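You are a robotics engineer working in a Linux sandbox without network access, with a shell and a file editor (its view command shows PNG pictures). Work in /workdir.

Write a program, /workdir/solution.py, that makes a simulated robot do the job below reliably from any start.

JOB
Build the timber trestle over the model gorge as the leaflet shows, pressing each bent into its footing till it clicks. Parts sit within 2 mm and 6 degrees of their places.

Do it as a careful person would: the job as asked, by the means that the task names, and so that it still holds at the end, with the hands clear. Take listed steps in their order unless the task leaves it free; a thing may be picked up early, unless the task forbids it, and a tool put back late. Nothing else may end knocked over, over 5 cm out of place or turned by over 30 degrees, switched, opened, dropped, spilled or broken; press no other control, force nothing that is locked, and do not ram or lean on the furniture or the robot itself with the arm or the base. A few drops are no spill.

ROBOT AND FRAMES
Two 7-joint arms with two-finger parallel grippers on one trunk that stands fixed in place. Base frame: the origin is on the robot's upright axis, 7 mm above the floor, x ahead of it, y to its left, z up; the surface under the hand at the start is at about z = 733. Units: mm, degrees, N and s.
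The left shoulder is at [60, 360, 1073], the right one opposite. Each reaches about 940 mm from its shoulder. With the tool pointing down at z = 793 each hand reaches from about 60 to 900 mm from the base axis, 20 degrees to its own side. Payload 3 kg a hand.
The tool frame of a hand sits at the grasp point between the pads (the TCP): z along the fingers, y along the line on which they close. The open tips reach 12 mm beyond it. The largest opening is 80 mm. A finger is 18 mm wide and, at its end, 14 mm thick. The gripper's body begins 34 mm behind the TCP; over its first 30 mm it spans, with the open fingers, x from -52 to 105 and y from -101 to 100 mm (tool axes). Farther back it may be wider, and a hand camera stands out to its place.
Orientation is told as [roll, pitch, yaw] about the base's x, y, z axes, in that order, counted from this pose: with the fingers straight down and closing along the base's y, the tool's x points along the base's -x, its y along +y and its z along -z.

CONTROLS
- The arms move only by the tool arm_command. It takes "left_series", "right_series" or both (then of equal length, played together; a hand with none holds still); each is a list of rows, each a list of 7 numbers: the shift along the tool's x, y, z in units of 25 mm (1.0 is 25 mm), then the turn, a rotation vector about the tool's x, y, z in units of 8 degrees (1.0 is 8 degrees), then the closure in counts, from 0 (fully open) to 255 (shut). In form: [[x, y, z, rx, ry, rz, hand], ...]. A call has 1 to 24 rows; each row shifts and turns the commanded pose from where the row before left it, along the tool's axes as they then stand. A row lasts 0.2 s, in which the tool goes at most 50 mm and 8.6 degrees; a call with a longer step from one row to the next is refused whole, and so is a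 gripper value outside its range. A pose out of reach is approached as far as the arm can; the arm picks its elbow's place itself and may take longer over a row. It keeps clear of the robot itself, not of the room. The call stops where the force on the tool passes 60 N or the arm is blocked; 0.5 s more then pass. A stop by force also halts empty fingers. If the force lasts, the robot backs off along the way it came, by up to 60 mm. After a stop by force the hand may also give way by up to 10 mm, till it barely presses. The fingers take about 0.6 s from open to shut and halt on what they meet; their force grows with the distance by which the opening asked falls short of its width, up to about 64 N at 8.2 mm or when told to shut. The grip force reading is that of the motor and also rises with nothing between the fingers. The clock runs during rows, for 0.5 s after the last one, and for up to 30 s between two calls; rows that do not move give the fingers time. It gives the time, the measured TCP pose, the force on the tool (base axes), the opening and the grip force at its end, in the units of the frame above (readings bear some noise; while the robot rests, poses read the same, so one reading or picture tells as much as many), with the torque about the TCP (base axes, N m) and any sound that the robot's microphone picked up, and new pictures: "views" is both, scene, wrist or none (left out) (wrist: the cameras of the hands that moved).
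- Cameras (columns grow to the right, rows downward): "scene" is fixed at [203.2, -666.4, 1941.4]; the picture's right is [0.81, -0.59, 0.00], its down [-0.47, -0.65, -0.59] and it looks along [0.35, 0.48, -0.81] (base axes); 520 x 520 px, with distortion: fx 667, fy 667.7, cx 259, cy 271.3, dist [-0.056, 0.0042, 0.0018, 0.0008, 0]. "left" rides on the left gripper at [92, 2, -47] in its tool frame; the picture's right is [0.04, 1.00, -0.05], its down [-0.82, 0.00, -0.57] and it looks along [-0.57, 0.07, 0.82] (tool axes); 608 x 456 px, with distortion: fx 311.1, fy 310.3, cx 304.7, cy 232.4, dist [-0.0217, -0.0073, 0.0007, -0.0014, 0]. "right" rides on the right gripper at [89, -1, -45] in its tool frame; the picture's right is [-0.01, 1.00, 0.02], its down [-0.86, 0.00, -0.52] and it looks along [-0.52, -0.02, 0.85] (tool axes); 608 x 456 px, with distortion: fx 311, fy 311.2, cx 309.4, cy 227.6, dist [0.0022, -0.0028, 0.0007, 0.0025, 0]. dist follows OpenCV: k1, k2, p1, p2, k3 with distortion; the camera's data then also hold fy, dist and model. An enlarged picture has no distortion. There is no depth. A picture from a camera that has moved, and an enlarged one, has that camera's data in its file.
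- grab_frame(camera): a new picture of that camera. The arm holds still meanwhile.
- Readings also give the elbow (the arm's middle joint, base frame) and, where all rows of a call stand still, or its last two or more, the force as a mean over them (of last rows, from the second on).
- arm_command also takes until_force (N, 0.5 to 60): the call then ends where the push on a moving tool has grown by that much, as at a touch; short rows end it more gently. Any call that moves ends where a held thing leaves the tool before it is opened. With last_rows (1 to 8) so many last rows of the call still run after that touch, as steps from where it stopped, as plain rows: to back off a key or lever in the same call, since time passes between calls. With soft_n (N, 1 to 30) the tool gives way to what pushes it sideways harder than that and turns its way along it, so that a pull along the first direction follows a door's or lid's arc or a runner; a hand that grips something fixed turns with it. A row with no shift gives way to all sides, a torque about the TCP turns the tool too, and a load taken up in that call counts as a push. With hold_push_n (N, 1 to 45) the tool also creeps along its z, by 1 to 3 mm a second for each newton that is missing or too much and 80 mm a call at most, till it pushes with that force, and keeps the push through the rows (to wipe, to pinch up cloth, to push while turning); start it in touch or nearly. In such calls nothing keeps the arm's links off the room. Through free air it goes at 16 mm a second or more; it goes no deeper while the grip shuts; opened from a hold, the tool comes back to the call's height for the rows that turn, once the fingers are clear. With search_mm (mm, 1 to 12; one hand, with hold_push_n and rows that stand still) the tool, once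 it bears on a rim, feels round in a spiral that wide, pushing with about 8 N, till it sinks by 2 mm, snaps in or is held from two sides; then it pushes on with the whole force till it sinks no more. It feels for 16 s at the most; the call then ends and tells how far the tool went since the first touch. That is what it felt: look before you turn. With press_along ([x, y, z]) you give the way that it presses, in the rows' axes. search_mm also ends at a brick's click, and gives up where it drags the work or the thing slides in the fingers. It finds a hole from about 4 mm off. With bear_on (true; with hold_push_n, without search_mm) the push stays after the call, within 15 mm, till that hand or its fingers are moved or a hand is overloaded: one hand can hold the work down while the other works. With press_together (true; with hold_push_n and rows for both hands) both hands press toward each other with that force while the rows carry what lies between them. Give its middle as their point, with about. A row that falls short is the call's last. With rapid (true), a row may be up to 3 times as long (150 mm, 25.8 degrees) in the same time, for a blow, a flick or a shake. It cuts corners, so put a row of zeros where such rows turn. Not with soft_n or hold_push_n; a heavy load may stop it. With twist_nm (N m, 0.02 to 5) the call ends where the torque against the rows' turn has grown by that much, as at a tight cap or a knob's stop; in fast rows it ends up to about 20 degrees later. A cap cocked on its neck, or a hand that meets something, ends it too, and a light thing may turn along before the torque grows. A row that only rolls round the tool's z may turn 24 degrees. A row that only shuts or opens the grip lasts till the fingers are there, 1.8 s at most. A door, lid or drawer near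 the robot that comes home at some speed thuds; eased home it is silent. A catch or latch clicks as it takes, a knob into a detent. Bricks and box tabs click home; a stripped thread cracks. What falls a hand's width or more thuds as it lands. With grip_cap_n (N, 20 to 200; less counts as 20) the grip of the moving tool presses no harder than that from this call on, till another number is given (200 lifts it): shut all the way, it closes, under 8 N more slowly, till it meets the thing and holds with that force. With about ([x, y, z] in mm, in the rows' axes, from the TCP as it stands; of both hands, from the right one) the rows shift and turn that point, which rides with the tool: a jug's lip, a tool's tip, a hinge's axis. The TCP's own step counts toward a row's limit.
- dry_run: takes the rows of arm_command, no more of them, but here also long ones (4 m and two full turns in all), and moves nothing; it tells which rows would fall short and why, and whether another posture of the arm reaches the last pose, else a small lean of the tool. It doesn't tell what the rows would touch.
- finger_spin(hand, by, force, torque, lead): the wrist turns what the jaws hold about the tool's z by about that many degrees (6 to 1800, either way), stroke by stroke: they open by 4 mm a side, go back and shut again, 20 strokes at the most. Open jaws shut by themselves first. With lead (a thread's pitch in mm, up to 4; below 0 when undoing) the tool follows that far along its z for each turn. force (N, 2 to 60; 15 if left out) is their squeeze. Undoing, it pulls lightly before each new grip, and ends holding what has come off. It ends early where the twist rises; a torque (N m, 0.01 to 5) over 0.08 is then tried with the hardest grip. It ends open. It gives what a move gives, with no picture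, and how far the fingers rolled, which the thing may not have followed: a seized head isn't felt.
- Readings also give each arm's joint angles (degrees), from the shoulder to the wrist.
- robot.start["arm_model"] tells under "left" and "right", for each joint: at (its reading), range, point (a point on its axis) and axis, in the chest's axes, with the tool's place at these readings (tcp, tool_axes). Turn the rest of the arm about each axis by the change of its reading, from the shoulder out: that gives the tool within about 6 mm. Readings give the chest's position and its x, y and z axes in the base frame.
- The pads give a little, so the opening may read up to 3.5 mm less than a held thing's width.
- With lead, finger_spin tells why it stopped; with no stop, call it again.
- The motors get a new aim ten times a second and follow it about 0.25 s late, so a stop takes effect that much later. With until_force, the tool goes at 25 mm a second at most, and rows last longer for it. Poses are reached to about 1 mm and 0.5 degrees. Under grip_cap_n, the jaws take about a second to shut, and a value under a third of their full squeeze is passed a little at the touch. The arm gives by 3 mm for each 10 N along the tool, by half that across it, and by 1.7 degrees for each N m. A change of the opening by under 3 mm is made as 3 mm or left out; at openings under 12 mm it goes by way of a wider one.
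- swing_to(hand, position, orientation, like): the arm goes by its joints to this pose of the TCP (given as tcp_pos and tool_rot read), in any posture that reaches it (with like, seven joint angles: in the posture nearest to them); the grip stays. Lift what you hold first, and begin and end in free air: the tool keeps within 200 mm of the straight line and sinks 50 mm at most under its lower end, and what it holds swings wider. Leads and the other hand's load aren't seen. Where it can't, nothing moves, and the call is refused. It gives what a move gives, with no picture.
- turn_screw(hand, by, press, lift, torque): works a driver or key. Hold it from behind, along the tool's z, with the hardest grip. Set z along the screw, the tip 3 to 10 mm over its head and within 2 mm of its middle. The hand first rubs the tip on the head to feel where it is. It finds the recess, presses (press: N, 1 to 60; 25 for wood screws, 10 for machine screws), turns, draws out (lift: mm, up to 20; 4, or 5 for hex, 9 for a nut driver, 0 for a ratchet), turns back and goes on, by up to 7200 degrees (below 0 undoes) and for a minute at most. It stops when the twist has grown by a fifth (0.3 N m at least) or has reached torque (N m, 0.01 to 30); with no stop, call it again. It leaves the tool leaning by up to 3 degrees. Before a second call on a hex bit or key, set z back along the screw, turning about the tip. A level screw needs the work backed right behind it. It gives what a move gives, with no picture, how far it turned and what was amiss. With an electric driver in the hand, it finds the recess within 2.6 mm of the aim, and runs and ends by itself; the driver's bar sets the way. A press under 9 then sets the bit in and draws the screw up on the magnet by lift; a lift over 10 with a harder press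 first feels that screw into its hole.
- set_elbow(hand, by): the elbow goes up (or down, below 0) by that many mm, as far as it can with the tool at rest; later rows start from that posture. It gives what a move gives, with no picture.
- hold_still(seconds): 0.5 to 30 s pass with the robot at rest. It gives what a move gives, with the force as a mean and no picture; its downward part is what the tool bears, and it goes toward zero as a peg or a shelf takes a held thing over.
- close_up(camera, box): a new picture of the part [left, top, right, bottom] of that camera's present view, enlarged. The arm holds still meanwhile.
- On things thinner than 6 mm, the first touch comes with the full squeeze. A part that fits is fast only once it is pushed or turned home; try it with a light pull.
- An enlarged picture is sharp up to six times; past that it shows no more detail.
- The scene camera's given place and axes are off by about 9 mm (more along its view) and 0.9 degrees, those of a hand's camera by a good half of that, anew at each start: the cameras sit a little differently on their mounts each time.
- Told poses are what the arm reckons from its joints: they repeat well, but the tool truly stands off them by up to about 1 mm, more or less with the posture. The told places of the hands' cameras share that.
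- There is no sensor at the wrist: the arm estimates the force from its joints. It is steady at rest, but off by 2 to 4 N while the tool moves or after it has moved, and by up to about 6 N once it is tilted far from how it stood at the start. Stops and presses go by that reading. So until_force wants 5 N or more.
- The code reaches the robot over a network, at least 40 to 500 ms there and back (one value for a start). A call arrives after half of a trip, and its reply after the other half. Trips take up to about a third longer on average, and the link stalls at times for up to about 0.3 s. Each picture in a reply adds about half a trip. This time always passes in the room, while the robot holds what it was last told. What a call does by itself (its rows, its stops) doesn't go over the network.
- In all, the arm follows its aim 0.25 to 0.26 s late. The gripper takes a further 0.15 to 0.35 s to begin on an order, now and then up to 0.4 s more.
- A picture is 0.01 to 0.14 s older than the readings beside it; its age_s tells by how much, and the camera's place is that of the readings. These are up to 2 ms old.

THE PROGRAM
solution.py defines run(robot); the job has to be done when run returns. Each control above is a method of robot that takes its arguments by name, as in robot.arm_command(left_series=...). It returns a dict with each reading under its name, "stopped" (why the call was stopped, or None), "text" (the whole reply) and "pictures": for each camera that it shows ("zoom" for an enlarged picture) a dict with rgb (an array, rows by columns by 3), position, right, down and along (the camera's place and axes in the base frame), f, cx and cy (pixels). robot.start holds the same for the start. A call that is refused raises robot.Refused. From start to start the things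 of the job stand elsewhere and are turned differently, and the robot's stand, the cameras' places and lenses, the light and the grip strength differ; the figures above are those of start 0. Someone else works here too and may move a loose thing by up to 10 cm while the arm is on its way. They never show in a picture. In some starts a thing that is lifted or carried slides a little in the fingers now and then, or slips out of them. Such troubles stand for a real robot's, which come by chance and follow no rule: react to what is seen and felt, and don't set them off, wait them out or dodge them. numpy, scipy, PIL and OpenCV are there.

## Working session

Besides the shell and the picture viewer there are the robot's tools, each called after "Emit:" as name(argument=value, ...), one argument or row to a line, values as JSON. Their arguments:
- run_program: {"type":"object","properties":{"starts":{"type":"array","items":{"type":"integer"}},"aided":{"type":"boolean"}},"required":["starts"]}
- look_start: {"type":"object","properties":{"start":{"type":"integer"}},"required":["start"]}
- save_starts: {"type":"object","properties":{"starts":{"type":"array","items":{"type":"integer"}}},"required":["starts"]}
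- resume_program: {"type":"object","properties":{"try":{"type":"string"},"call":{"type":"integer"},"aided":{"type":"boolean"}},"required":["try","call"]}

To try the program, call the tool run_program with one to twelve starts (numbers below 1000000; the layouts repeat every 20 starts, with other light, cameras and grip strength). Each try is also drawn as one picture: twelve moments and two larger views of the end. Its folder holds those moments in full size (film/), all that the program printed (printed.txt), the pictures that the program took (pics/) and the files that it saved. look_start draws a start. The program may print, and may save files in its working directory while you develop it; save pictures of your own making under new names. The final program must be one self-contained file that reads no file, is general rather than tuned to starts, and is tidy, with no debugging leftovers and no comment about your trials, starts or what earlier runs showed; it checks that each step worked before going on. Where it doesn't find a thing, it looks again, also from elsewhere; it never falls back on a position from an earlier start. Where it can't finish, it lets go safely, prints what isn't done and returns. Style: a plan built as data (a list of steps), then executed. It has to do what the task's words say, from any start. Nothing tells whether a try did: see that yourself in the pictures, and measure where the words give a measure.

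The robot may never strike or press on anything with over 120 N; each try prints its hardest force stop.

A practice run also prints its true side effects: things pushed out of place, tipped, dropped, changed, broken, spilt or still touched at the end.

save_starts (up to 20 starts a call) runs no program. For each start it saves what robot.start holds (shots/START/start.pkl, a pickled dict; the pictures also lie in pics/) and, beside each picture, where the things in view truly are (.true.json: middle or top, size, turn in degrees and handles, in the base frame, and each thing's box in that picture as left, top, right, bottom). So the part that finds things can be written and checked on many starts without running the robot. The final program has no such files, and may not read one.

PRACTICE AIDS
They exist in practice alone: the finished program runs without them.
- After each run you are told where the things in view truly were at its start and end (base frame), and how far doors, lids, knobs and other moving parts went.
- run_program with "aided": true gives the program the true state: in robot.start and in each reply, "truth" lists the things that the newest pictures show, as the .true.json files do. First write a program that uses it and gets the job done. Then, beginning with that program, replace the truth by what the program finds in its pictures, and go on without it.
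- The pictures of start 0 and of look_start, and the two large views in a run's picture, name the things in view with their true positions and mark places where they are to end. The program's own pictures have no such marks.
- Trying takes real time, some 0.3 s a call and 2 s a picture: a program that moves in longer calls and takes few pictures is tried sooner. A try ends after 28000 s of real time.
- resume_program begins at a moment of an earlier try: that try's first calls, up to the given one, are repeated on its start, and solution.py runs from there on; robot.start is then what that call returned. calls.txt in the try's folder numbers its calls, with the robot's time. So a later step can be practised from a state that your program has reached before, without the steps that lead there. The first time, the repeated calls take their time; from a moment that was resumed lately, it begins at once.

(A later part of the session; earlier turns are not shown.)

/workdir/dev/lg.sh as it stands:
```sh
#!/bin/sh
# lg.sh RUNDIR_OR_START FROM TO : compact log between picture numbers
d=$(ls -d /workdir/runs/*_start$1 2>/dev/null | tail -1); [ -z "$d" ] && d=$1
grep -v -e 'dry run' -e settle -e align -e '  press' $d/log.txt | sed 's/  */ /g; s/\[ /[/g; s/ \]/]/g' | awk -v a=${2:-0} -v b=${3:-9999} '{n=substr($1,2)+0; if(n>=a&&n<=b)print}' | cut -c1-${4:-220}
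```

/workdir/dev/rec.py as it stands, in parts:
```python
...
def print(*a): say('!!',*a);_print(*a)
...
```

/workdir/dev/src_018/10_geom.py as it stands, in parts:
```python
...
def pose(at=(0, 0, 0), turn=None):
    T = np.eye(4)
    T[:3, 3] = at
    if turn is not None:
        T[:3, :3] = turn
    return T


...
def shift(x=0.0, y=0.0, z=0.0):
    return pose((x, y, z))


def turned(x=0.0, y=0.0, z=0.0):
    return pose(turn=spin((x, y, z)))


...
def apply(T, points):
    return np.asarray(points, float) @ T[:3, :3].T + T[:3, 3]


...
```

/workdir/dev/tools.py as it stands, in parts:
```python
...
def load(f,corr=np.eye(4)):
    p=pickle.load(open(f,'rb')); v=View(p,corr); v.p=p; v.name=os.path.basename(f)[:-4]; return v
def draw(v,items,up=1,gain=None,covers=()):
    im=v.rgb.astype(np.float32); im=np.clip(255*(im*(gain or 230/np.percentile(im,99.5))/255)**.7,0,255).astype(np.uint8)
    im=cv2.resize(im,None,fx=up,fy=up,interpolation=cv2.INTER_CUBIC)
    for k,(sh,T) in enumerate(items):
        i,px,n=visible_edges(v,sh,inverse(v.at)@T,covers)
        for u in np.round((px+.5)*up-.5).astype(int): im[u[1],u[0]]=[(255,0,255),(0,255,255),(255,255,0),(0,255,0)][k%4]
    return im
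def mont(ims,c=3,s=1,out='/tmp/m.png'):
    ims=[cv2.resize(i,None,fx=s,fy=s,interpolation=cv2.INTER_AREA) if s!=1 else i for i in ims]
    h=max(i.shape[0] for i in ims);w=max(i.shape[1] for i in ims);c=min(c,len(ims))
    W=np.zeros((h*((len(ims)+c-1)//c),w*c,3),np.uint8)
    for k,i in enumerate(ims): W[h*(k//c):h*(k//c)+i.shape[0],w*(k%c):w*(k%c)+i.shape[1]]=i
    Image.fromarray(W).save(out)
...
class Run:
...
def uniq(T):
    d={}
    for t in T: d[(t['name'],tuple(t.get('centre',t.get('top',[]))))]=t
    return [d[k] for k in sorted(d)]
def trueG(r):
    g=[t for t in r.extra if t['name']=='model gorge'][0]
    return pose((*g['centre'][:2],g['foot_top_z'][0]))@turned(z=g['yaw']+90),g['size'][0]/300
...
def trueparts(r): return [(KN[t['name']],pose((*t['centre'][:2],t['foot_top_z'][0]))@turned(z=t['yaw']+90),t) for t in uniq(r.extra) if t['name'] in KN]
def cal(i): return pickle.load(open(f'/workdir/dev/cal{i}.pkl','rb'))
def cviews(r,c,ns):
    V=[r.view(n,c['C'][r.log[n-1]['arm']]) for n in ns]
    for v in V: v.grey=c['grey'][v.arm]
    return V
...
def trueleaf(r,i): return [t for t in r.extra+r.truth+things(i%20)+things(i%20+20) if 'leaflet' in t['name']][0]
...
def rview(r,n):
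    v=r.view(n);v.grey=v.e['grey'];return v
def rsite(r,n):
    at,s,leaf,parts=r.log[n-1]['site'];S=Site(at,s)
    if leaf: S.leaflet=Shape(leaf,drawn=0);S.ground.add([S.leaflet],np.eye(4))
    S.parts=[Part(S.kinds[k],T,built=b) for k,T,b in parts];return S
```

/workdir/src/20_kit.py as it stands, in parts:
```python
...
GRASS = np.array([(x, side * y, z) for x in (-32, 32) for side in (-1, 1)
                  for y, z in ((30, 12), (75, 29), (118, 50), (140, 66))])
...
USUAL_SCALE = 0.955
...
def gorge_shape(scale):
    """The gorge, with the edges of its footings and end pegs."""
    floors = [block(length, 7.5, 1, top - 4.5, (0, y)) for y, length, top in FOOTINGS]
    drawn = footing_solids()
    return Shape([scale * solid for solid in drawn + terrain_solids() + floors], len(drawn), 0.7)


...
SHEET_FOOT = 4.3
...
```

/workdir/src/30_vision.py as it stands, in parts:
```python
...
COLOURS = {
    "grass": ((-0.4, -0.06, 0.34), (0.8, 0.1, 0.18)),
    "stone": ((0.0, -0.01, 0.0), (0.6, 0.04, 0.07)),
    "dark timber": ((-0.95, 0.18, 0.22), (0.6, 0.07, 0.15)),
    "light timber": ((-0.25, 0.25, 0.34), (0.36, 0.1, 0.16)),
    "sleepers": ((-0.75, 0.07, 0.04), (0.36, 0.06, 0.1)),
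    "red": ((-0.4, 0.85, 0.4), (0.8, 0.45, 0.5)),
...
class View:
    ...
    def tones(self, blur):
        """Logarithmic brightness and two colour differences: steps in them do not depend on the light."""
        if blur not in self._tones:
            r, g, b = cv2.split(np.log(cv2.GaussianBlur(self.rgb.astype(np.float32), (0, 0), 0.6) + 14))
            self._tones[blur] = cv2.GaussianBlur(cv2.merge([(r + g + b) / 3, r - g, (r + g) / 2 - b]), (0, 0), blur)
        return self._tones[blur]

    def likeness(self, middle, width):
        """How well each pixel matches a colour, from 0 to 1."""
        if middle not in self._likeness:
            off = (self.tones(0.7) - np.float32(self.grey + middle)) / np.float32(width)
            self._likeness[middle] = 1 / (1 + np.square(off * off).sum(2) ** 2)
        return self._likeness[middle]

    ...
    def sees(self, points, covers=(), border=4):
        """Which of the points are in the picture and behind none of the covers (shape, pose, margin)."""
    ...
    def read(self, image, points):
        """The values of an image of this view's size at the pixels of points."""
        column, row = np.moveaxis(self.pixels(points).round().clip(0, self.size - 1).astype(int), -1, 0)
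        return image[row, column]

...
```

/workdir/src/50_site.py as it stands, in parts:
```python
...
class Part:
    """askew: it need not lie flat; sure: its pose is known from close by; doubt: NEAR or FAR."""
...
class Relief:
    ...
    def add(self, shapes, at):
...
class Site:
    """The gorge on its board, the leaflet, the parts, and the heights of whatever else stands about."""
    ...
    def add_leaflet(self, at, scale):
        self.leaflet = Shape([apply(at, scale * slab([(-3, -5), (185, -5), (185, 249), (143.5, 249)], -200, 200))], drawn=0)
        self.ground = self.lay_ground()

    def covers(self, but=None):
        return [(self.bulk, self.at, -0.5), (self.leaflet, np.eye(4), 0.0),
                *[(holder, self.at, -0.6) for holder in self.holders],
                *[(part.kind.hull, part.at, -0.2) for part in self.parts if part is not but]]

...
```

```bash
cd /workdir && cat > dev/t21.py <<'E'
exec(open('/workdir/dev/tools.py').read())
r=Run(int(sys.argv[1]));I=[]
sh=gorge_shape(USUAL_SCALE)
for n in range(1,len(r.log)+1):
    e=r.log[n-1]
    print(n,e['arm'],e['told'][:3,3],round(e['f']),e['site'] and (e['site'][0][:3,3],round(e['site'][1],3)),e['grey'],sorted([round(f[2],2) for f in e['fits']])[-3:],[(t['centre'],t['size'][0]) for t in uniq(e['truth']) if t['name']=='model gorge'])
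for n in map(int,sys.argv[2:]):
    v=rview(r,n);f=sorted(v.e['fits'],key=lambda f:-f[2])[:1]
    I.append(draw(v,[(sh,v.at@T) for _,T,_ in f]))
mont(I,3,.8)
E
python dev/t21.py 9 1 2 3 4 5 6 7 8 9 | head -16
```

```text
1 left [ 500.3    0.6 1114.8] 352 None [4.99 0.15 0.34] [0.89, 0.9, 0.9] [([690.0, -64.0, 784.0], 290.0)]
2 left [ 612.1   28.3 1030.3] 565 (array([695.17, -59.74, 749.9 ]), np.float64(0.955)) [4.99 0.15 0.34] [0.91, 0.92, 0.92] [([690.0, -64.0, 784.0], 290.0)]
3 left [ 548.2 -130.6 1007.8] 623 (array([690.75, -62.92, 750.21]), np.float64(0.958)) [5.08 0.16 0.34] [0.95, 0.96, 0.96] [([690.0, -64.0, 784.0], 290.0)]
4 left [551.2  44.8 963.5] 618 (array([689.97, -64.56, 749.17]), np.float64(0.961)) [5.05 0.16 0.34] [0.95, 0.95, 0.95] [([690.0, -64.0, 784.0], 290.0)]
5 left [ 571.9 -138.   964.7] 542 (array([689.44, -64.04, 749.47]), np.float64(0.966)) [5.08 0.16 0.34] [0.95, 0.95, 0.95] [([690.0, -64.0, 784.0], 290.0)]
6 left [588.1 106.7 997.9] 900 (array([689.42, -63.93, 749.57]), np.float64(0.966)) [5.05 0.16 0.34] [0.96, 0.96, 0.96] [([690.0, -64.0, 784.0], 290.0)]
7 right [ 645.9 -139.4 1019.5] 527 (array([689.37, -63.85, 749.46]), np.float64(0.965)) [4.99 0.15 0.34] [] [([690.0, -64.0, 784.0], 290.0)]
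8 right [570.5  30.2 997.6] 619 (array([689.37, -63.85, 749.46]), np.float64(0.965)) [4.99 0.15 0.34] [] [([690.0, -64.0, 784.0], 290.0)]
9 right [ 535.6 -176.8  956.4] 635 (array([689.37, -63.85, 749.46]), np.float64(0.965)) [4.99 0.15 0.34] [] [([690.0, -64.0, 784.0], 290.0)]
10 right [554.4  15.8 958.8] 567 (array([689.37, -63.85, 749.46]), np.float64(0.965)) [4.99 0.15 0.34] [] [([690.0, -64.0, 784.0], 290.0)]
11 right [ 567.5 -239.7  997.7] 965 (array([689.37, -63.85, 749.46]), np.float64(0.965)) [4.99 0.15 0.34] [] [([690.0, -64.0, 784.0], 290.0)]
12 right [568.5 -95.  997.7] 548 (array([689.37, -63.85, 749.46]), np.float64(0.965)) [4.99 0.15 0.34] [] [([690.0, -64.0, 784.0], 290.0)]
13 right [ 593.5  -69.  1008.2] 566 (array([689.37, -63.85, 749.46]), np.float64(0.965)) [4.99 0.15 0.34] [] [([690.0, -64.0, 784.0], 290.0)]
14 left [ 506.8  251.  1111.1] 352 (array([689.37, -63.85, 749.46]), np.float64(0.965)) [5.02 0.16 0.34] [0.62, 0.64, 0.65] [([690.0, -64.0, 784.0], 290.0)]
15 left [ 619.9   41.7 1058.1] 521 (array([682.32, -32.07, 781.46]), np.float64(0.955)) [5.02 0.16 0.34] [0.44, 0.53, 0.92] [([690.0, -64.0, 784.0], 290.0)]
16 left [ 564.3 -143.6  981.3] 557 (array([689.79, -66.16, 746.74]), np.float64(1.062)) [5.07 0.15 0.33] [0.96, 0.96, 0.97] [([690.0, -64.0, 784.0], 290.0)]
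```

View /tmp/m.png

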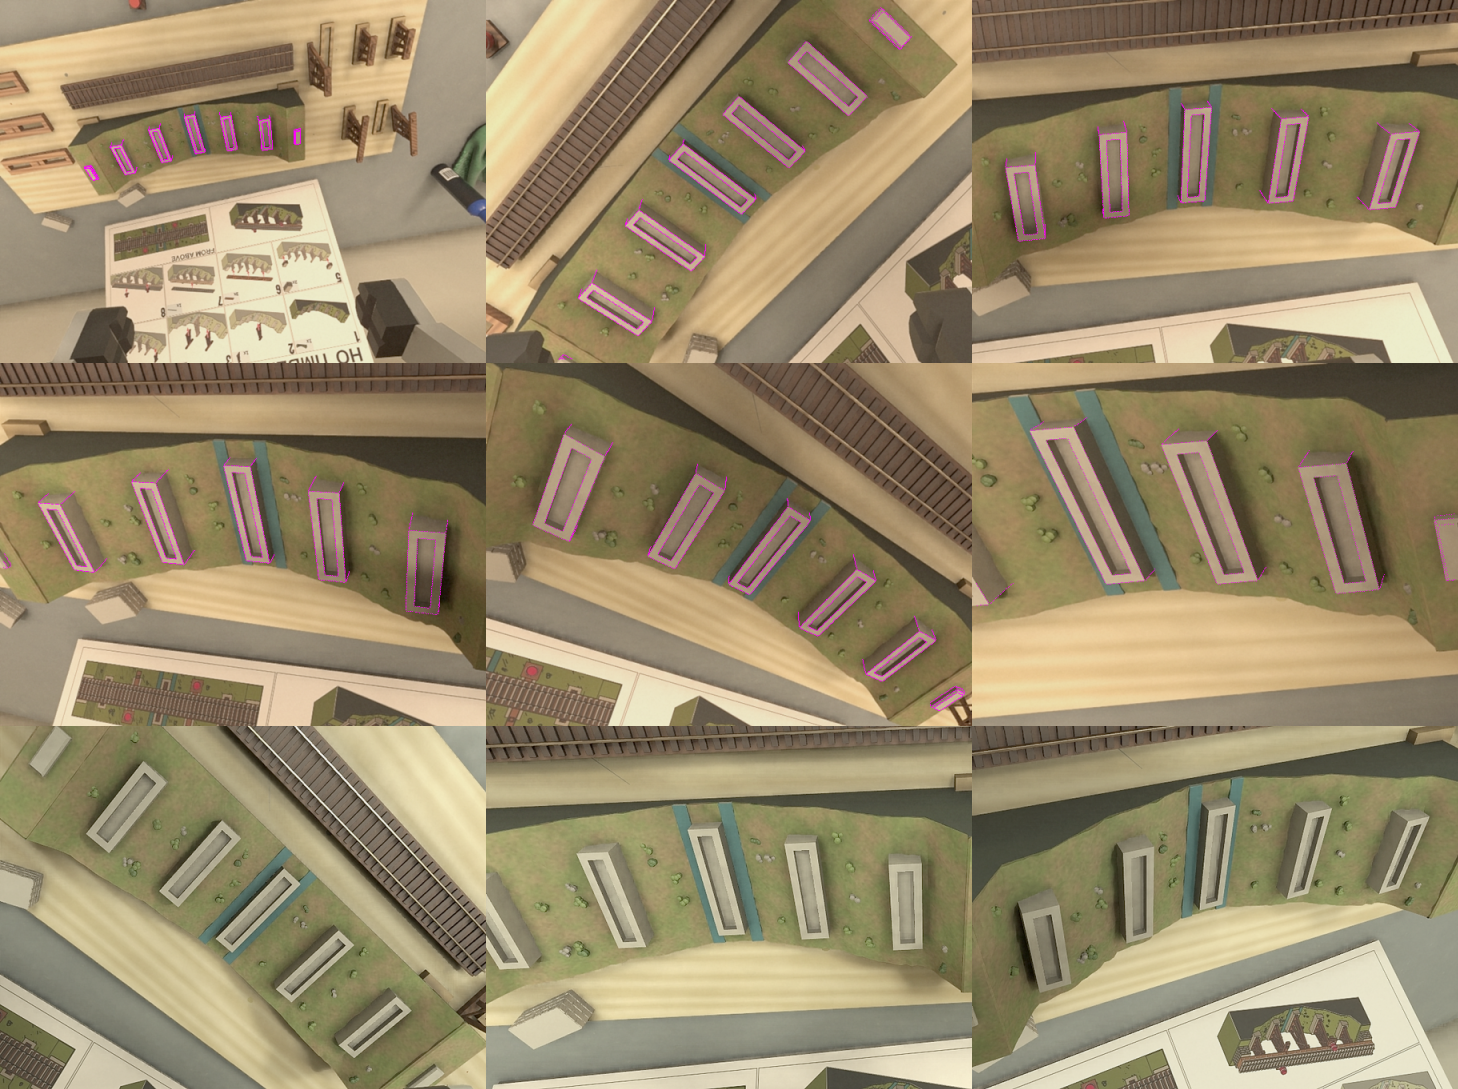

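```bash
cd /workdir && python dev/t21.py 12 1 2 3 9 10 11 | cut -c1-200 | head -18
```

```text
1 left [ 500.1   -0.  1114.2] 306 None [4.97 0.04 0.12] [0.72, 0.72, 0.72] [([727.0, 108.0, 780.0], 279.0)]
2 left [ 682.5  206.4 1016.1] 526 (array([743.19, 114.7 , 742.71]), np.float64(0.955)) [4.97 0.04 0.12] [] [([727.0, 108.0, 780.0], 279.0)]
3 left [628.8  34.  990.4] 518 (array([743.19, 114.7 , 742.71]), np.float64(0.955)) [4.97 0.04 0.12] [] [([727.0, 108.0, 780.0], 279.0)]
4 left [588.5 239.3 944.5] 661 (array([743.19, 114.7 , 742.71]), np.float64(0.955)) [4.97 0.04 0.12] [] [([727.0, 108.0, 780.0], 279.0)]
5 left [599.2  43.5 951. ] 550 (array([743.19, 114.7 , 742.71]), np.float64(0.955)) [4.97 0.04 0.12] [] [([727.0, 108.0, 780.0], 279.0)]
6 left [611.3 301.  989.7] 742 (array([743.19, 114.7 , 742.71]), np.float64(0.955)) [4.97 0.04 0.12] [] [([727.0, 108.0, 780.0], 279.0)]
7 left [620.1 158.1 989.4] 573 (array([743.19, 114.7 , 742.71]), np.float64(0.955)) [4.97 0.04 0.12] [] [([727.0, 108.0, 780.0], 279.0)]
8 left [ 650.1  131.5 1003.3] 555 (array([743.19, 114.7 , 742.71]), np.float64(0.955)) [4.97 0.04 0.12] [] [([727.0, 108.0, 780.0], 279.0)]
9 left [ 499.8  250.  1114.5] 306 (array([743.19, 114.7 , 742.71]), np.float64(0.955)) [4.97 0.04 0.12] [0.42, 0.45, 0.47] [([727.0, 108.0, 780.0], 279.0)]
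10 left [ 679.9  198.4 1012.2] 528 (array([740.36, 107.19, 738.97]), np.float64(0.955)) [4.97 0.04 0.12] [] [([727.0, 108.0, 780.0], 279.0)]
11 left [623.7  26.1 986.7] 520 (array([740.36, 107.19, 738.97]), np.float64(0.955)) [4.97 0.04 0.12] [] [([727.0, 108.0, 780.0], 279.0)]
12 left [586.3 230.6 941. ] 655 (array([740.36, 107.19, 738.97]), np.float64(0.955)) [4.97 0.04 0.12] [] [([727.0, 108.0, 780.0], 279.0)]
13 left [597.1  36.1 948.2] 552 (array([740.36, 107.19, 738.97]), np.float64(0.955)) [4.97 0.04 0.12] [] [([727.0, 108.0, 780.0], 279.0)]
14 left [612.7 293.5 986.7] 742 (array([740.36, 107.19, 738.97]), np.float64(0.955)) [4.97 0.04 0.12] [] [([727.0, 108.0, 780.0], 279.0)]
15 left [619.2 150.2 986.5] 570 (array([740.36, 107.19, 738.97]), np.float64(0.955)) [4.97 0.04 0.12] [] [([727.0, 108.0, 780.0], 279.0)]
16 left [ 648.5  123.3 1000.3] 563 (array([740.36, 107.19, 738.97]), np.float64(0.955)) [4.97 0.04 0.12] [0.23, 0.24, 0.27] [([727.0, 108.0, 780.0], 279.0)]
17 right [ 499.8 -250.  1115.2] 325 (array([740.36, 107.19, 738.97]), np.float64(0.955)) [4.97 0.04 0.12] [] []
18 left [ 319.2    0.2 1114.8] 306 (array([740.36, 107.19, 738.97]), np.float64(0.955)) [4.97 0.04 0.12] [] []
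```

View /tmp/m.png

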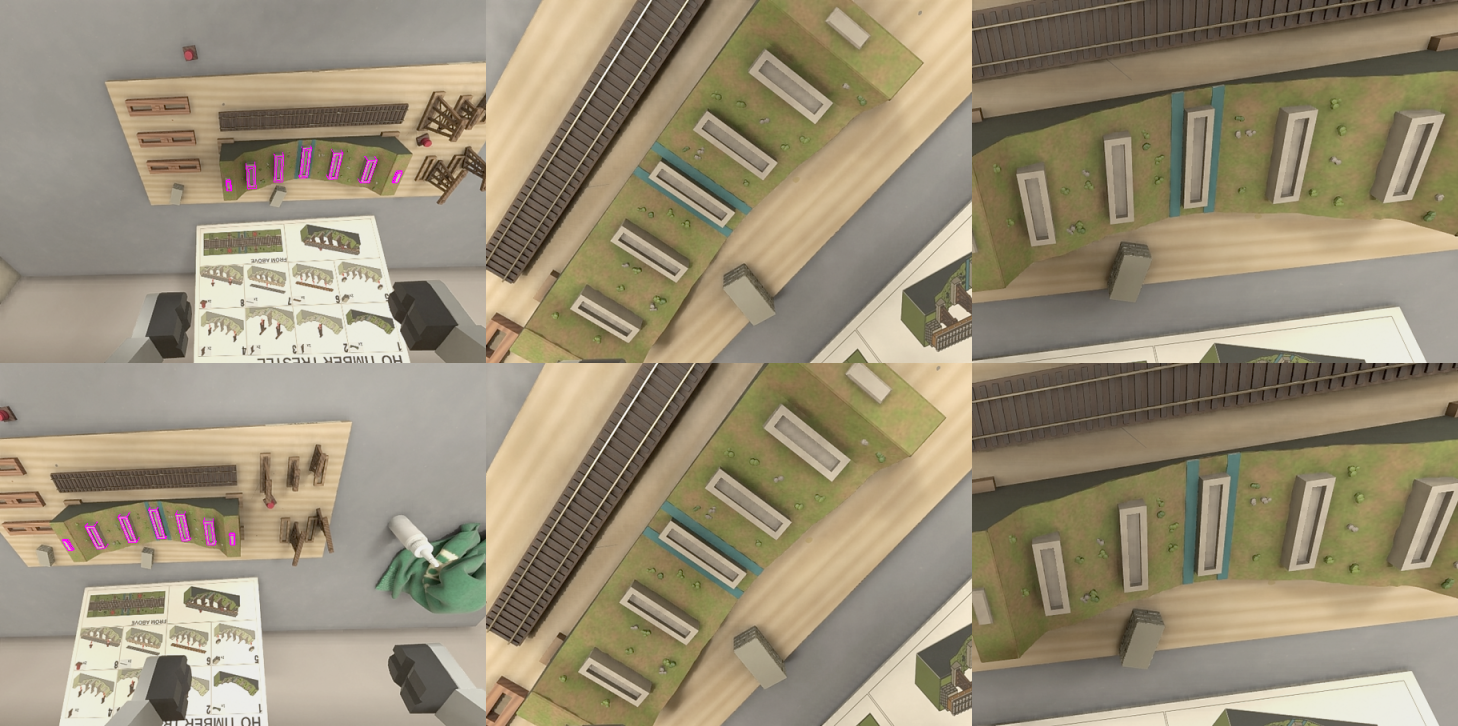

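```bash
cd /workdir && sh dev/lg.sh 1 0 999 330 | head -20; sh dev/lg.sh 16 0 999 330 | grep -e found -e STEP -e '!!' -e GRASP| head -40
```

```text
[11 70] gorge [711.57 -38.62 749.64] 0.29450215537076807 0.9930909397616693 [0.45, 0.95, 0.95, 0.94, 0.96, 0.98, 0.96, 0.96, 0.95, 0.94, 0.98]
[18 173] found track[628, -38, 761]L0:0.86 strin[601, -282, 756]L0:0.83 tall [613, 177, 787]L0:0.67 mediu[742, 232, 780]L0:0.68 mediu[762, 180, 780]L0:0.78 short[609, 226, 770]L0:0.69 short[629, 200, 770]L0:0.71 platf[566, 64, 759]L1:0.71 platf[543, -233, 745]L0:0.70 abutm[809, -166, 759]L1:0.81 abutm[773, -325, 758]L1:0.83
[18 178] STEP clear the track in the middle
[21 200] found track[628, -39, 762]L0:0.73 platf[566, 64, 759]L1:0.86
[21 208] GRASP track left 38 from [628. -39. 762.] 0 [0. -0. -90.] [-0. -0. -90.] 33 12 to [498. 0. 736.] 0
[22 211] pregrasp 50 [0.02 0. -0.04 0. -0. -0.01] 0.77
[22 215] closed [0.21 -0.23 -0.32] 31.8 32.8 [1.1 -0.7 2.2]
[22 224] set down [0.67 0.08 0.57] 31.8
[22 226] STEP clear the abutment on the right
[25 242] found abutm[809, -166, 759]L1:0.86
[28 256] found abutm[773, -326, 759]L0:0.90
[28 257] STEP clear the stringer on the right
[31 272] found strin[601, -283, 755]L0:0.91 platf[543, -234, 745]L0:0.78
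[37 337] found track[499, -2, 740]L0:0.75 strin[601, -283, 755]L0:0.84 mediu[762, 180, 780]L0:0.80 tall [613, 177, 787]L0:0.58 mediu[742, 232, 780]L0:0.77 short[609, 225, 770]L0:0.63 platf[566, 64, 758]L1:0.68 platf[543, -233, 744]L1:0.74 abutm[809, -166, 759]L1:0.85 abutm[773, -325, 759]L1:0.84
[40 360] found strin[601, -283, 755]L0:0.86 platf[543, -234, 744]L0:0.82
[46 419] found track[499, -2, 740]L0:0.56 strin[601, -283, 755]L0:0.82 mediu[762, 180, 779]L0:0.79 tall [613, 176, 787]L0:0.72 mediu[742, 232, 780]L0:0.75 short[609, 226, 770]L0:0.63 short[628, 200, 770]L0:0.77 platf[566, 64, 758]L1:0.70 platf[543, -234, 744]L1:0.71 abutm[809, -166, 758]L2:0.84 abutm[773, -325, 758]L1:0.88
[49 446] found strin[601, -283, 755]L0:0.84 platf[543, -234, 744]L0:0.80
[55 516] found track[499, 0, 739]L0:0.82 strin[601, -283, 754]L0:0.79 strin[658, -283, 755]L0:0.82 strin[585, -261, 763]L90:0.43 tall [613, 176, 786]L0:0.64 mediu[742, 232, 779]L1:0.85 mediu[762, 180, 779]L0:0.81 short[609, 226, 770]L0:0.67 short[628, 200, 771]L0:0.69 platf[566, 63, 757]L1:0.65 platf[543, -234, 744]L0:0.69 abutm
[58 542] found strin[658, -283, 754]L0:0.87 strin[601, -283, 754]L0:0.84 platf[543, -234, 744]L0:0.78
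[64 602] found track[499, -1, 739]L0:0.76 strin[601, -283, 755]L0:0.82 strin[658, -282, 754]L0:0.78 tall [613, 177, 786]L0:0.59 mediu[742, 232, 779]L1:0.76 mediu[762, 180, 779]L0:0.82 short[629, 200, 771]L0:0.62 short[609, 226, 770]L0:0.52 platf[566, 64, 757]L2:0.60 platf[543, -233, 743]L1:0.67 abutm[809, -166, 758]L2:0.86 abutm
[18 203] found track[665, -122, 769]L0:0.89 strin[674, -367, 763]L0:0.81 strin[731, -371, 763]L0:0.83 strin[617, -362, 764]L0:0.77 tall [689, 85, 795]L0:0.69 short[787, -218, 778]L0:0.60 platf[560, -223, 753]L0:0.68 platf[525, -257, 753]L0:0.74 abutm[846, -53, 767]L1:0.80 abutm[877, -422, 753]L90:0.72
[18 209] STEP clear the track in the middle
[21 237] found track[667, -91, 770]L0:0.80 short[695, 78, 778]L0:0.45 platf[560, -222, 753]L0:0.81 platf[524, -258, 753]L0:0.76
[21 246] GRASP track right 38 from [667. -91. 770.] 0 [-0. -0. 85.] [-0. 0. 85.] 33 12 to [556. 40. 744.] 0
[22 267] STEP clear the abutment on the right
[25 292] found abutm[846, -53, 767]L1:0.83
[28 309] found abutm[877, -423, 753]L1:0.81
[28 316] GRASP abutment right 106 rough from [846. -53. 767.] 1 [1. -20. 182.] [17. -10. 240.] 47 12 to [566. 250. 744.] 0
[29 341] STEP clear the stringer on the right
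[32 355] found strin[675, -367, 763]L0:0.91 strin[732, -372, 764]L0:0.90 strin[617, -362, 764]L0:0.86
[32 356] STEP clear the platform on the right
[32 356] STEP fit the tall bent in the middle
[35 386] found tall [690, 85, 795]L0:0.73 short[695, 147, 778]L0:0.63 short[687, 115, 778]L0:0.64
[35 390] GRASP tall bent right 4 from [690. 85. 795.] 0 [0. -0. -4.] [0. 0. -5.] 8 12 to [748. -129. 770.] 0
[42 448] STEP fit the medium bent on the right
[48 625] found track[556, 40, 748]L0:0.58 strin[617, -362, 764]L0:0.84 strin[674, -367, 764]L0:0.82 strin[731, -372, 763]L0:0.83 short[686, 115, 778]L0:0.70 mediu[789, -218, 792]L3:0.58 mediu[802, -36, 795]L3:0.55 short[695, 147, 779]L0:0.60 platf[561, -223, 753]L1:0.71 platf[524, -257, 753]L0:0.77 abutm[877, -423, 753]L1:0.78 a
[51 692] found
[54 737] found
[60 876] found track[554, 11, 747]L0:0.63 strin[674, -367, 764]L1:0.83 strin[617, -362, 764]L0:0.80 strin[731, -372, 763]L0:0.86 short[686, 115, 779]L0:0.88 short[695, 146, 779]L0:0.89 mediu[804, -33, 791]L2:0.57 platf[560, -223, 753]L1:0.69 platf[524, -258, 753]L0:0.79 abutm[877, -423, 753]L2:0.85 abutm[565, 249, 753]L1:0.85
[63 917] found
[69 951] found track[554, 9, 748]L0:0.62 strin[732, -371, 763]L0:0.78 strin[617, -362, 764]L0:0.75 strin[674, -367, 763]L1:0.75 mediu[801, 82, 788]L0:0.79 mediu[794, 130, 788]L0:0.76 short[695, 147, 779]L0:0.74 short[687, 115, 779]L0:0.69 platf[524, -257, 753]L0:0.70 platf[560, -222, 753]L1:0.62 abutm[876, -423, 753]L2:0.77 abut
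[75 978] found track[554, 11, 747]L0:0.56 strin[674, -367, 763]L1:0.84 strin[732, -372, 763]L0:0.85 strin[617, -362, 764]L1:0.81 mediu[794, 130, 788]L0:0.76 mediu[801, 82, 788]L0:0.79 short[695, 146, 779]L0:0.70 short[686, 115, 780]L0:0.69 platf[561, -223, 753]L0:0.69 platf[525, -258, 752]L1:0.74 abutm[877, -423, 753]L3:0.85 abu
[78 992] found mediu[794, 130, 788]L0:0.79 mediu[801, 82, 788]L0:0.77
[78 992] !! Stopped: a loose medium bent was not found. Not done: fit the medium bent on the right; fit the medium bent on the left; fit the short bent on the right; fit the short bent on the left; fit the abutment on the left; fit the abutment on the right; fit the stringer on the left; fit the stringer in the middle; fit the s
```

```bash
cd /workdir && cat > dev/t22.py <<'E'
"t22 START colour n... : views and their likeness maps"
exec(open('/workdir/dev/tools.py').read())
r=Run(int(sys.argv[1]));I=[]
for n in map(int,sys.argv[3:]):
    v=rview(r,n);I+=[draw(v,[]),np.uint8(255*np.dstack([v.likeness(*COLOURS[sys.argv[2]])]*3))]
mont(I[::2]+I[1::2],len(I)//2,.8,sys.argv[0][:0]+'/tmp/m%s.png'%sys.argv[1])
E
python dev/t22.py 1 "light timber" 13 14 15; python dev/t22.py 16 "dark timber" 16 17 18; python -c "
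from PIL import Image
a=Image.open('/tmp/m1.png');b=Image.open('/tmp/m16.png');c=Image.new('RGB',(a.width,a.height*2));c.paste(a,(0,0));c.paste(b,(0,a.height));c.save('/tmp/m.png')"
```

```text
(no output)
```

View /tmp/m.png

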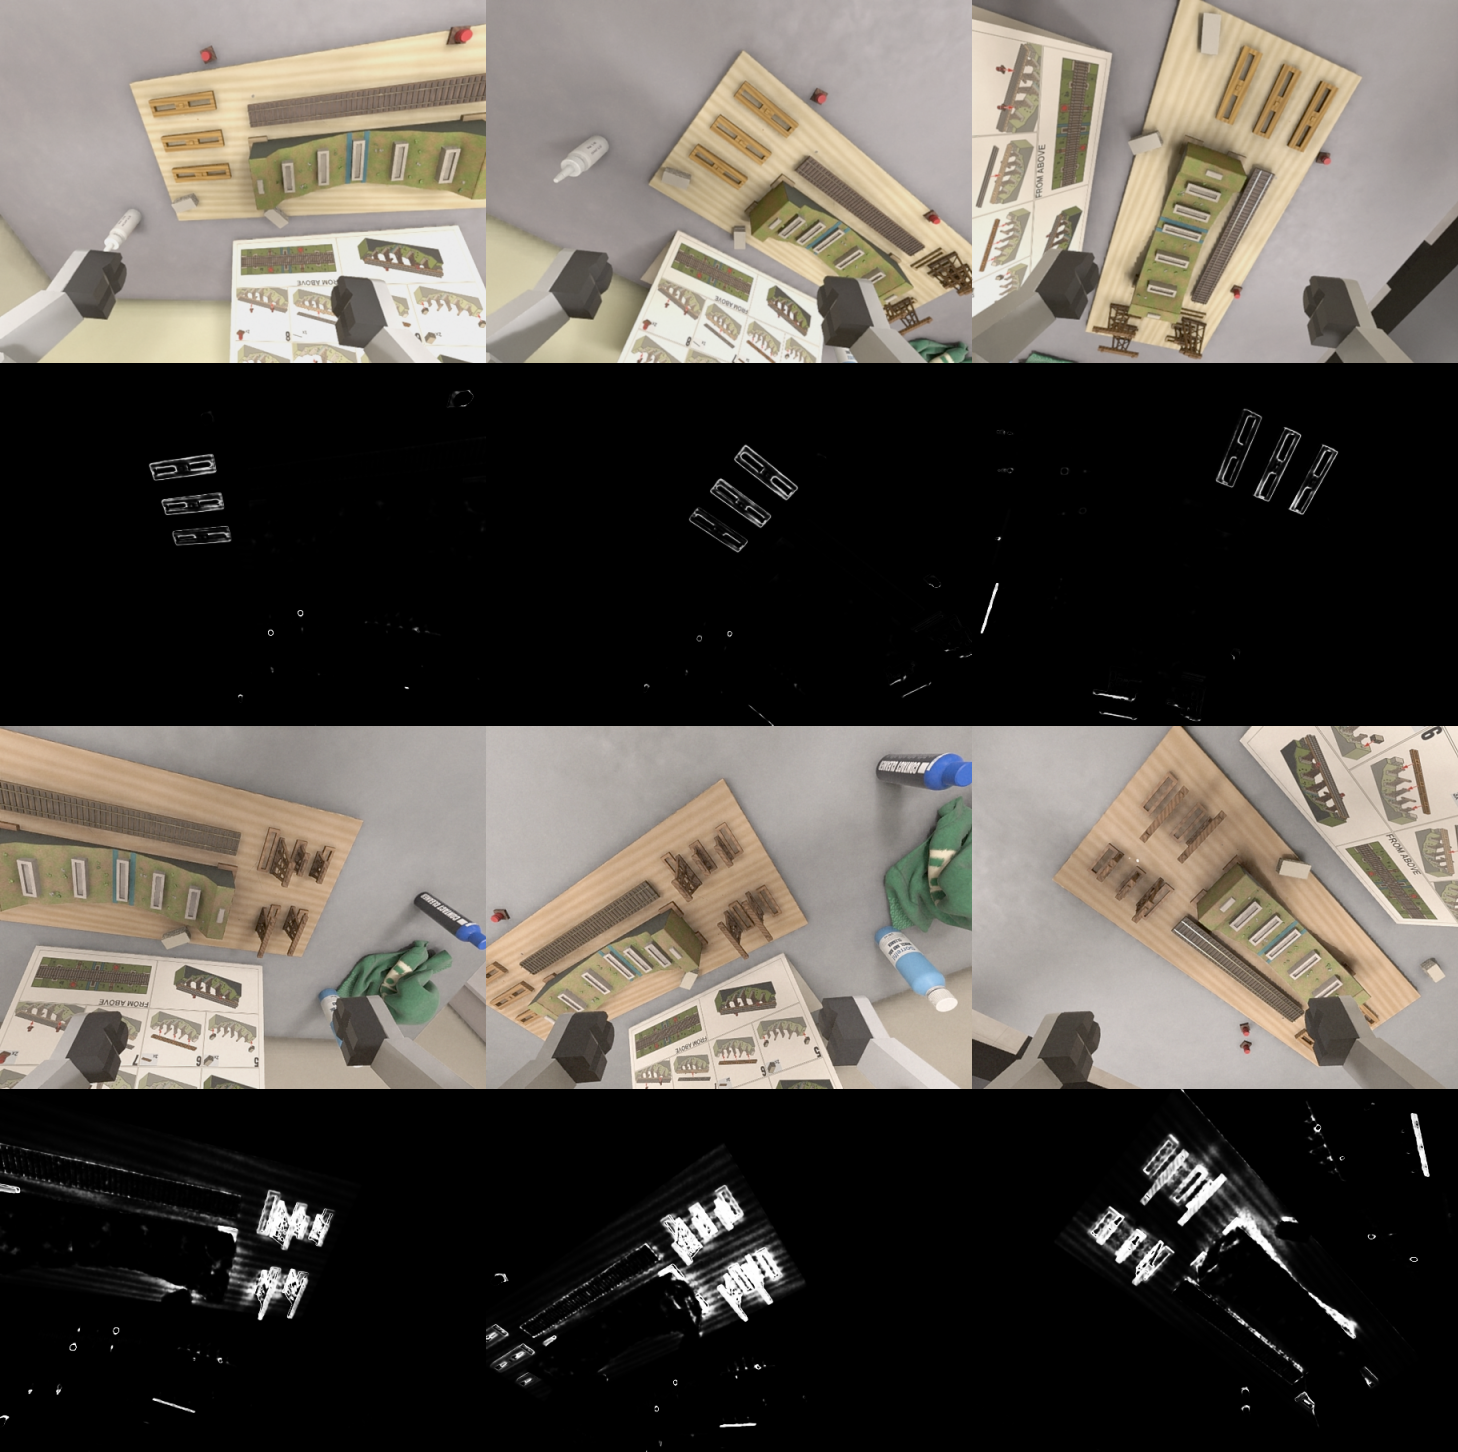

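```bash
cd /workdir && cat dev/t10.py; cat > dev/data.py <<'E'
"uniform access to the first survey of all recorded starts"
def survey_of(i):
    r=Run(i)
    if 40<=i<60 and os.path.exists(f'/workdir/dev/cal{i}.pkl') and len(r.log)<20:
        c=cal(i);V=cviews(r,c,[7,8,9,15,16,17]);site=Site(c['G'],c['s'])
        t=trueleaf(r,i);site.add_leaflet(pose((*t['centre'][:2],site.table+SHEET_FOOT))@turned(z=t['yaw']+90)@shift(-88),t['size'][0]/410)
    else:
        n0=next((n for n,e in enumerate(r.log,1) if e['site'] and e['site'][2]),None)
        if n0 is None: return None
        site=rsite(r,n0);V=[rview(r,n) for n in range(n0,n0+6)]
        r.extra=[t for n in range(n0-1,n0+6) for t in r.log[n-1]['truth']]
    return r,site,V,trueparts(r)
ALL=[0,1,2,3,4,5,7,8,10,13,14,16,18,*range(40,60)]
E
python -c "
import pickle;c=pickle.load(open('dev/cal40.pkl','rb'));print(c.keys())"; cat dev/t19.py
```

```text
exec(open('/workdir/dev/tools.py').read());import time
def leaf(site,v):
    sh=leaflet_shape(1);core=apply(PLAN_VIEW,PLAN_SCALE*GRASS*(1,1,0))
    pl=np.concatenate([grid(site.point(170,0,z-10),(110,180,0),6) for z in range(-16,17,8)])
    cs=Search(sh,core,'grass',[v]).find([turned(z=a) for a in np.arange(-14,15,2.)],pl,4,(3,3,4,0,0,1),2)
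    T,f=max([fit_pose(sh,[v],T,[4,4,6,.1,.3,1],(6,4,3,2),tries=6) for T in cs],key=lambda r:r[1].score)
    e=v.at[:3,3];k=(site.table+SHEET_FOOT-e[2])/(T[2,3]-e[2]);L=pose(e+k*(T[:3,3]-e),T[:3,:3])
    red=[v.read(v.tones(1.2)[...,1]-v.grey[1],apply(T@PLAN_VIEW,PLAN_SCALE*grid((x,y,0),(5,5,0),1))).max() for y in (50,-50) for x in (-29,29)]
    site.leaflet=Shape([apply(L,k*slab([(-3,-5),(185,-5),(185,249),(143.5,249)],-200,200))],drawn=0)
    return f.score,np.array(red),L,k
if __name__=='__main__':
  for i in map(int,sys.argv[1:]):
    r=Run(i);c=cal(i);site=Site(c['G'],c['s']);V=cviews(r,c,(1,7,8,9,15,16,17,18));t0=time.time()
    sc,red,L,k=leaf(site,V[-1]);print(i,f'leaf {sc:.2f}',red,f'{time.time()-t0:.1f}s')
    TP=trueparts(r)
    for n,kind in site.kinds.items():
        t0=time.time();C=sorted(site.resting(kind,V,site.point(-20,0),(330,520),kind.rests if n in('abutment','platform') else kind.rests[:1])+(site.leaning(kind,V,site.point(-20,0),(330,520)) if i==54 and n=='abutment' else []),key=lambda p:-p.fit.evidence);A=[]
        for p in C:
            if not any(p.overlaps(q) for q in A): A.append(p)
        def d(p): return min([np.linalg.norm(p.middle-t['centre']) for m,T,t in TP if m==n]+[999])
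        print(f'   {n:12}{time.time()-t0:4.1f}s',' '.join(f"{p.fit.score:.2f}/{p.fit.evidence:.0f}({d(p):.0f}{'' if lean(p.at)<10 else ' T%d'%lean(p.at)})" for p in A[:5]),[t['tilt'] for m,T,t in TP if m==n and t['tilt']] or '')
dict_keys(['G', 's', 'C', 'grey'])
"offline planner over the whole plan"
exec(open('/workdir/dev/tools.py').read())
import time
class FakeRobot:
    Refused=RuntimeError
    def __init__(s,i): s.start=pickle.load(open(f'/workdir/shots/{i%20}/start.pkl','rb'))
def fullsite(i):
    r=Run(i);at,sc,L,k,parts,cl=pickle.load(open(f'/workdir/dev/site{i}.pkl','rb'))
    S=Site(at,sc);S.add_leaflet(L,k);S.clutter=Relief(cl.astype(np.float32));G,_=trueG(r);dz=at[2,3]-G[2,3]
    for n,T,t in trueparts(r):
        K=S.kinds[n];c=np.add(t['centre'],(0,0,dz))
        near=[U for m,U in parts if m==n and abs(lean(U)-t['tilt'])<15 and np.linalg.norm(apply(U,K.shape.middle)-c)<3.5]
        if near: S.parts.append(Part(K,near[0]))
        else:
            if t['tilt']>5: print('   (no fit for tilted',n,t['tilt'],')');T=T@turned(y=t['tilt'])
            S.parts.append(Part(K,pose(c-apply(T,K.shape.middle))@T))
    rob=FakeRobot(i);arms=[Arm(rob,'left'),Arm(rob,'right')]
    return S,arms
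def desc(gs,goal):
    if not gs: return 'NONE'
    g=gs[0];tw=gap(g.twist,np.eye(4))[1]
    return f'{g.arm.name[0]}{g.price:.0f} t{tilt(g.take):.0f}/{tilt(g.put):.0f} w{g.width:.0f}+{g.opening-g.width:.0f}'+(f' tw{tw:.0f}' if g.rough else '')+(f' ST{lean(g.goal):.0f}' if gap(g.goal,goal)[0]>1 else '')
def settle_on(p,T):
    up=T[2,:3];f=max((r@t for r in p.kind.rests for t in p.kind.twins),key=lambda f:f[2,:3]@up)
    a=np.degrees(np.arccos(np.clip(f[2,:3]@up,-1,1)));U=T@turned(*-a*unit(np.cross(f[2,:3],up)))
    if abs(U[2,:3]@f[2,:3]-1)>1e-3: U=T@turned(*a*unit(np.cross(f[2,:3],up)))
    p.at=shift(z=apply(T,p.kind.shape.corners)[:,2].min()-apply(U,p.kind.shape.corners)[:,2].min())@U
if __name__=='__main__':
  for i in map(int,sys.argv[1:]):
    S,arms=fullsite(i);o=[];plan=make_plan([(-29,50),(29,-50)]);G=lambda st:S.at@pose(S.scale*np.array(st.place));T0=time.time()
    for name in ('track','abutment','stringer','platform'):
        k=max(n for n,st in enumerate(plan) if st.part==name);ghost=[Part(S.kinds[st.part],G(st)) for st in plan[:k]];goal=G(plan[k])
        for p in S.loose(S.kinds[name]):
            if min(g.kind.hull.distance(apply(inverse(g.at),[p.middle]))[0] for g in ghost)>130: continue
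            t0=time.time();later=plan_moves(S,arms,p,goal,ghost)
            if later and later[0].price<DETOUR_PRICE+10: continue
            R=S.relief(p);now=plan_detours(S,R,arms,p,later[0].price-10 if later else DEAREST)
            if name!='track' or not now: o.append(f'CLEAR {name[:4]} {desc(later,goal)} -> {desc(now,goal)} {time.time()-t0:.0f}s')
            if now: settle_on(p,now[0].goal)
    for step in plan:
        K=S.kinds[step.part];goal=G(step)
        for n in range(4):
            t0=time.time();P=S.loose(K)
            gs=sorted([g for p in P for g in plan_moves(S,arms,p,goal)],key=lambda g:g.price)
            if not gs or gs[0].price>22 or n: o.append(f'{str(step)[4]}-{step.part[:4]} {desc(gs,goal)} {time.time()-t0:.0f}s')
            if gs and gap(gs[0].goal,goal)[0]>1: settle_on(gs[0].part,gs[0].goal)
            else: break
        p=gs[0].part if gs else P[0];p.at,p.built=goal,True
    print(i,f'[{time.time()-T0:.0f}s]','; '.join(o),flush=True)
```

```bash
cd /workdir && cat > dev/data.py <<'E'
"uniform access to the first survey of all recorded starts"
def survey_of(i):
    r=Run(i)
    if 'site' not in r.log[0]:
        c=cal(i);V=cviews(r,c,[7,8,9,15,16,17]);at,sc,L,k,parts,cl=pickle.load(open(f'/workdir/dev/site{i}.pkl','rb'))
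        site=Site(at,sc);site.add_leaflet(L,k)
    else:
        n0=next((n for n,e in enumerate(r.log,1) if e['site'] and e['site'][2]),None)
        if n0 is None: return None
        site=rsite(r,n0);V=[rview(r,n) for n in range(n0,n0+6)]
        r.extra=[t for n in range(n0-1,n0+6) for t in r.log[n-1]['truth']]
    return r,site,V,trueparts(r)
def true_parts(r,site,TP):
    "upright true parts as Parts"
    G,_=trueG(r);dz=site.at[2,3]-G[2,3];out=[]
    for n,T,t in TP:
        K=site.kinds[n]
        if t['tilt']<5: out.append(Part(K,pose(np.add(t['centre'],(0,0,dz))-apply(T,K.shape.middle))@T))
    return out
ALL=[0,1,2,3,4,5,7,8,10,13,14,16,18,*range(40,60)]
E
cat > dev/t23.py <<'E'
"colour statistics"
exec(open('/workdir/dev/tools.py').read());exec(open('/workdir/dev/data.py').read())
D={}
for i in ALL:
    r,site,V,TP=survey_of(i);site.parts=true_parts(r,site,TP)
    for arm in ('left','right'):
        S={}
        for v in V:
            if v.arm!=arm: continue
            for p in site.parts:
                pts=apply(p.at,p.kind.core);pts=pts[v.sees(pts,site.covers(p))]
                S.setdefault(p.kind.colour,[]).extend(v.read(v.tones(.7),pts)-v.grey)
            for nm,P in (('grass',GRASS),('board',[(-135,y,0) for y in range(-300,301,20)]),('table',[(-190,y,-14) for y in range(-300,301,20)])):
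                pts=apply(site.at,site.scale*np.array(P,float)+(0,0,1.5));pts=pts[v.sees(pts,site.covers()[1:])]
                S.setdefault(nm,[]).extend(v.read(v.tones(.7),pts)-v.grey)
            S['grey']=[v.grey]*9
        for k,x in S.items():
            if len(x)>5: D.setdefault(k,[]).append((i,arm,np.median(x,0),np.subtract(*np.percentile(x,[84,16],axis=0))/2))
pickle.dump(D,open('/tmp/col.pkl','wb'))
for k,L in D.items():
    M=np.array([l[2] for l in L]);print(f'{k:13}',len(L),'mean',M.mean(0),'sd',M.std(0),'min',M.min(0),'max',M.max(0),'within',np.mean([l[3] for l in L],0),COLOURS.get(k))
im=np.full((600,1500,3),255,np.uint8);cols={'dark timber':(90,40,0),'light timber':(255,150,0),'stone':(0,0,0),'sleepers':(150,0,150),'red':(255,0,0),'grass':(0,170,0),'board':(200,200,0),'table':(0,100,255)}
for k,c in cols.items():
    for i,arm,m,_ in D[k]:
        cv2.circle(im,(int(200+m[1]*1000),int(400-m[2]*500)),3,c,-1);cv2.circle(im,(int(950+m[1]*1000),int(150-m[0]*300)),3,c,-1)
Image.fromarray(im).save('/tmp/m.png')
E
python dev/t23.py
```

```text
sleepers      66 mean [-0.74  0.07  0.03] sd [0.1  0.02 0.04] min [-1.04  0.03 -0.06] max [-0.5   0.11  0.1 ] within [0.11 0.02 0.03] ((-0.75, 0.07, 0.04), (0.36, 0.06, 0.1))
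red           52 mean [-0.4   0.82  0.39] sd [0.19 0.1  0.15] min [-1.24  0.57  0.13] max [-0.09  1.04  0.74] within [0.11 0.06 0.04] ((-0.4, 0.85, 0.4), (0.8, 0.45, 0.5))
dark timber   60 mean [-0.86  0.18  0.23] sd [0.2  0.03 0.06] min [-1.28  0.12  0.06] max [-0.56  0.25  0.34] within [0.28 0.03 0.05] ((-0.95, 0.18, 0.22), (0.6, 0.07, 0.15))
stone         61 mean [-0.03 -0.   -0.  ] sd [0.15 0.01 0.03] min [-0.39 -0.04 -0.08] max [0.31 0.02 0.11] within [0.24 0.01 0.02] ((0.0, -0.01, 0.0), (0.6, 0.04, 0.07))
light timber  58 mean [-0.22  0.22  0.34] sd [0.14 0.04 0.08] min [-0.57  0.15  0.19] max [0.06 0.33 0.57] within [0.07 0.01 0.02] ((-0.25, 0.25, 0.34), (0.36, 0.1, 0.16))
grass         66 mean [-0.34 -0.03  0.33] sd [0.06 0.01 0.05] min [-0.51 -0.07  0.22] max [-0.2  -0.    0.43] within [0.13 0.04 0.03] ((-0.4, -0.06, 0.34), (0.8, 0.1, 0.18))
board         66 mean [0.1  0.06 0.13] sd [0.12 0.03 0.03] min [-0.18  0.    0.07] max [0.33 0.11 0.21] within [0.09 0.01 0.02] None
table         66 mean [-0.01 -0.06 -0.14] sd [0.1  0.01 0.02] min [-0.22 -0.08 -0.19] max [ 0.25 -0.03 -0.09] within [0.07 0.   0.01] None
grey          66 mean [5.03 0.07 0.16] sd [0.13 0.05 0.06] min [ 4.76 -0.06  0.05] max [5.33 0.17 0.28] within [0. 0. 0.] None
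```

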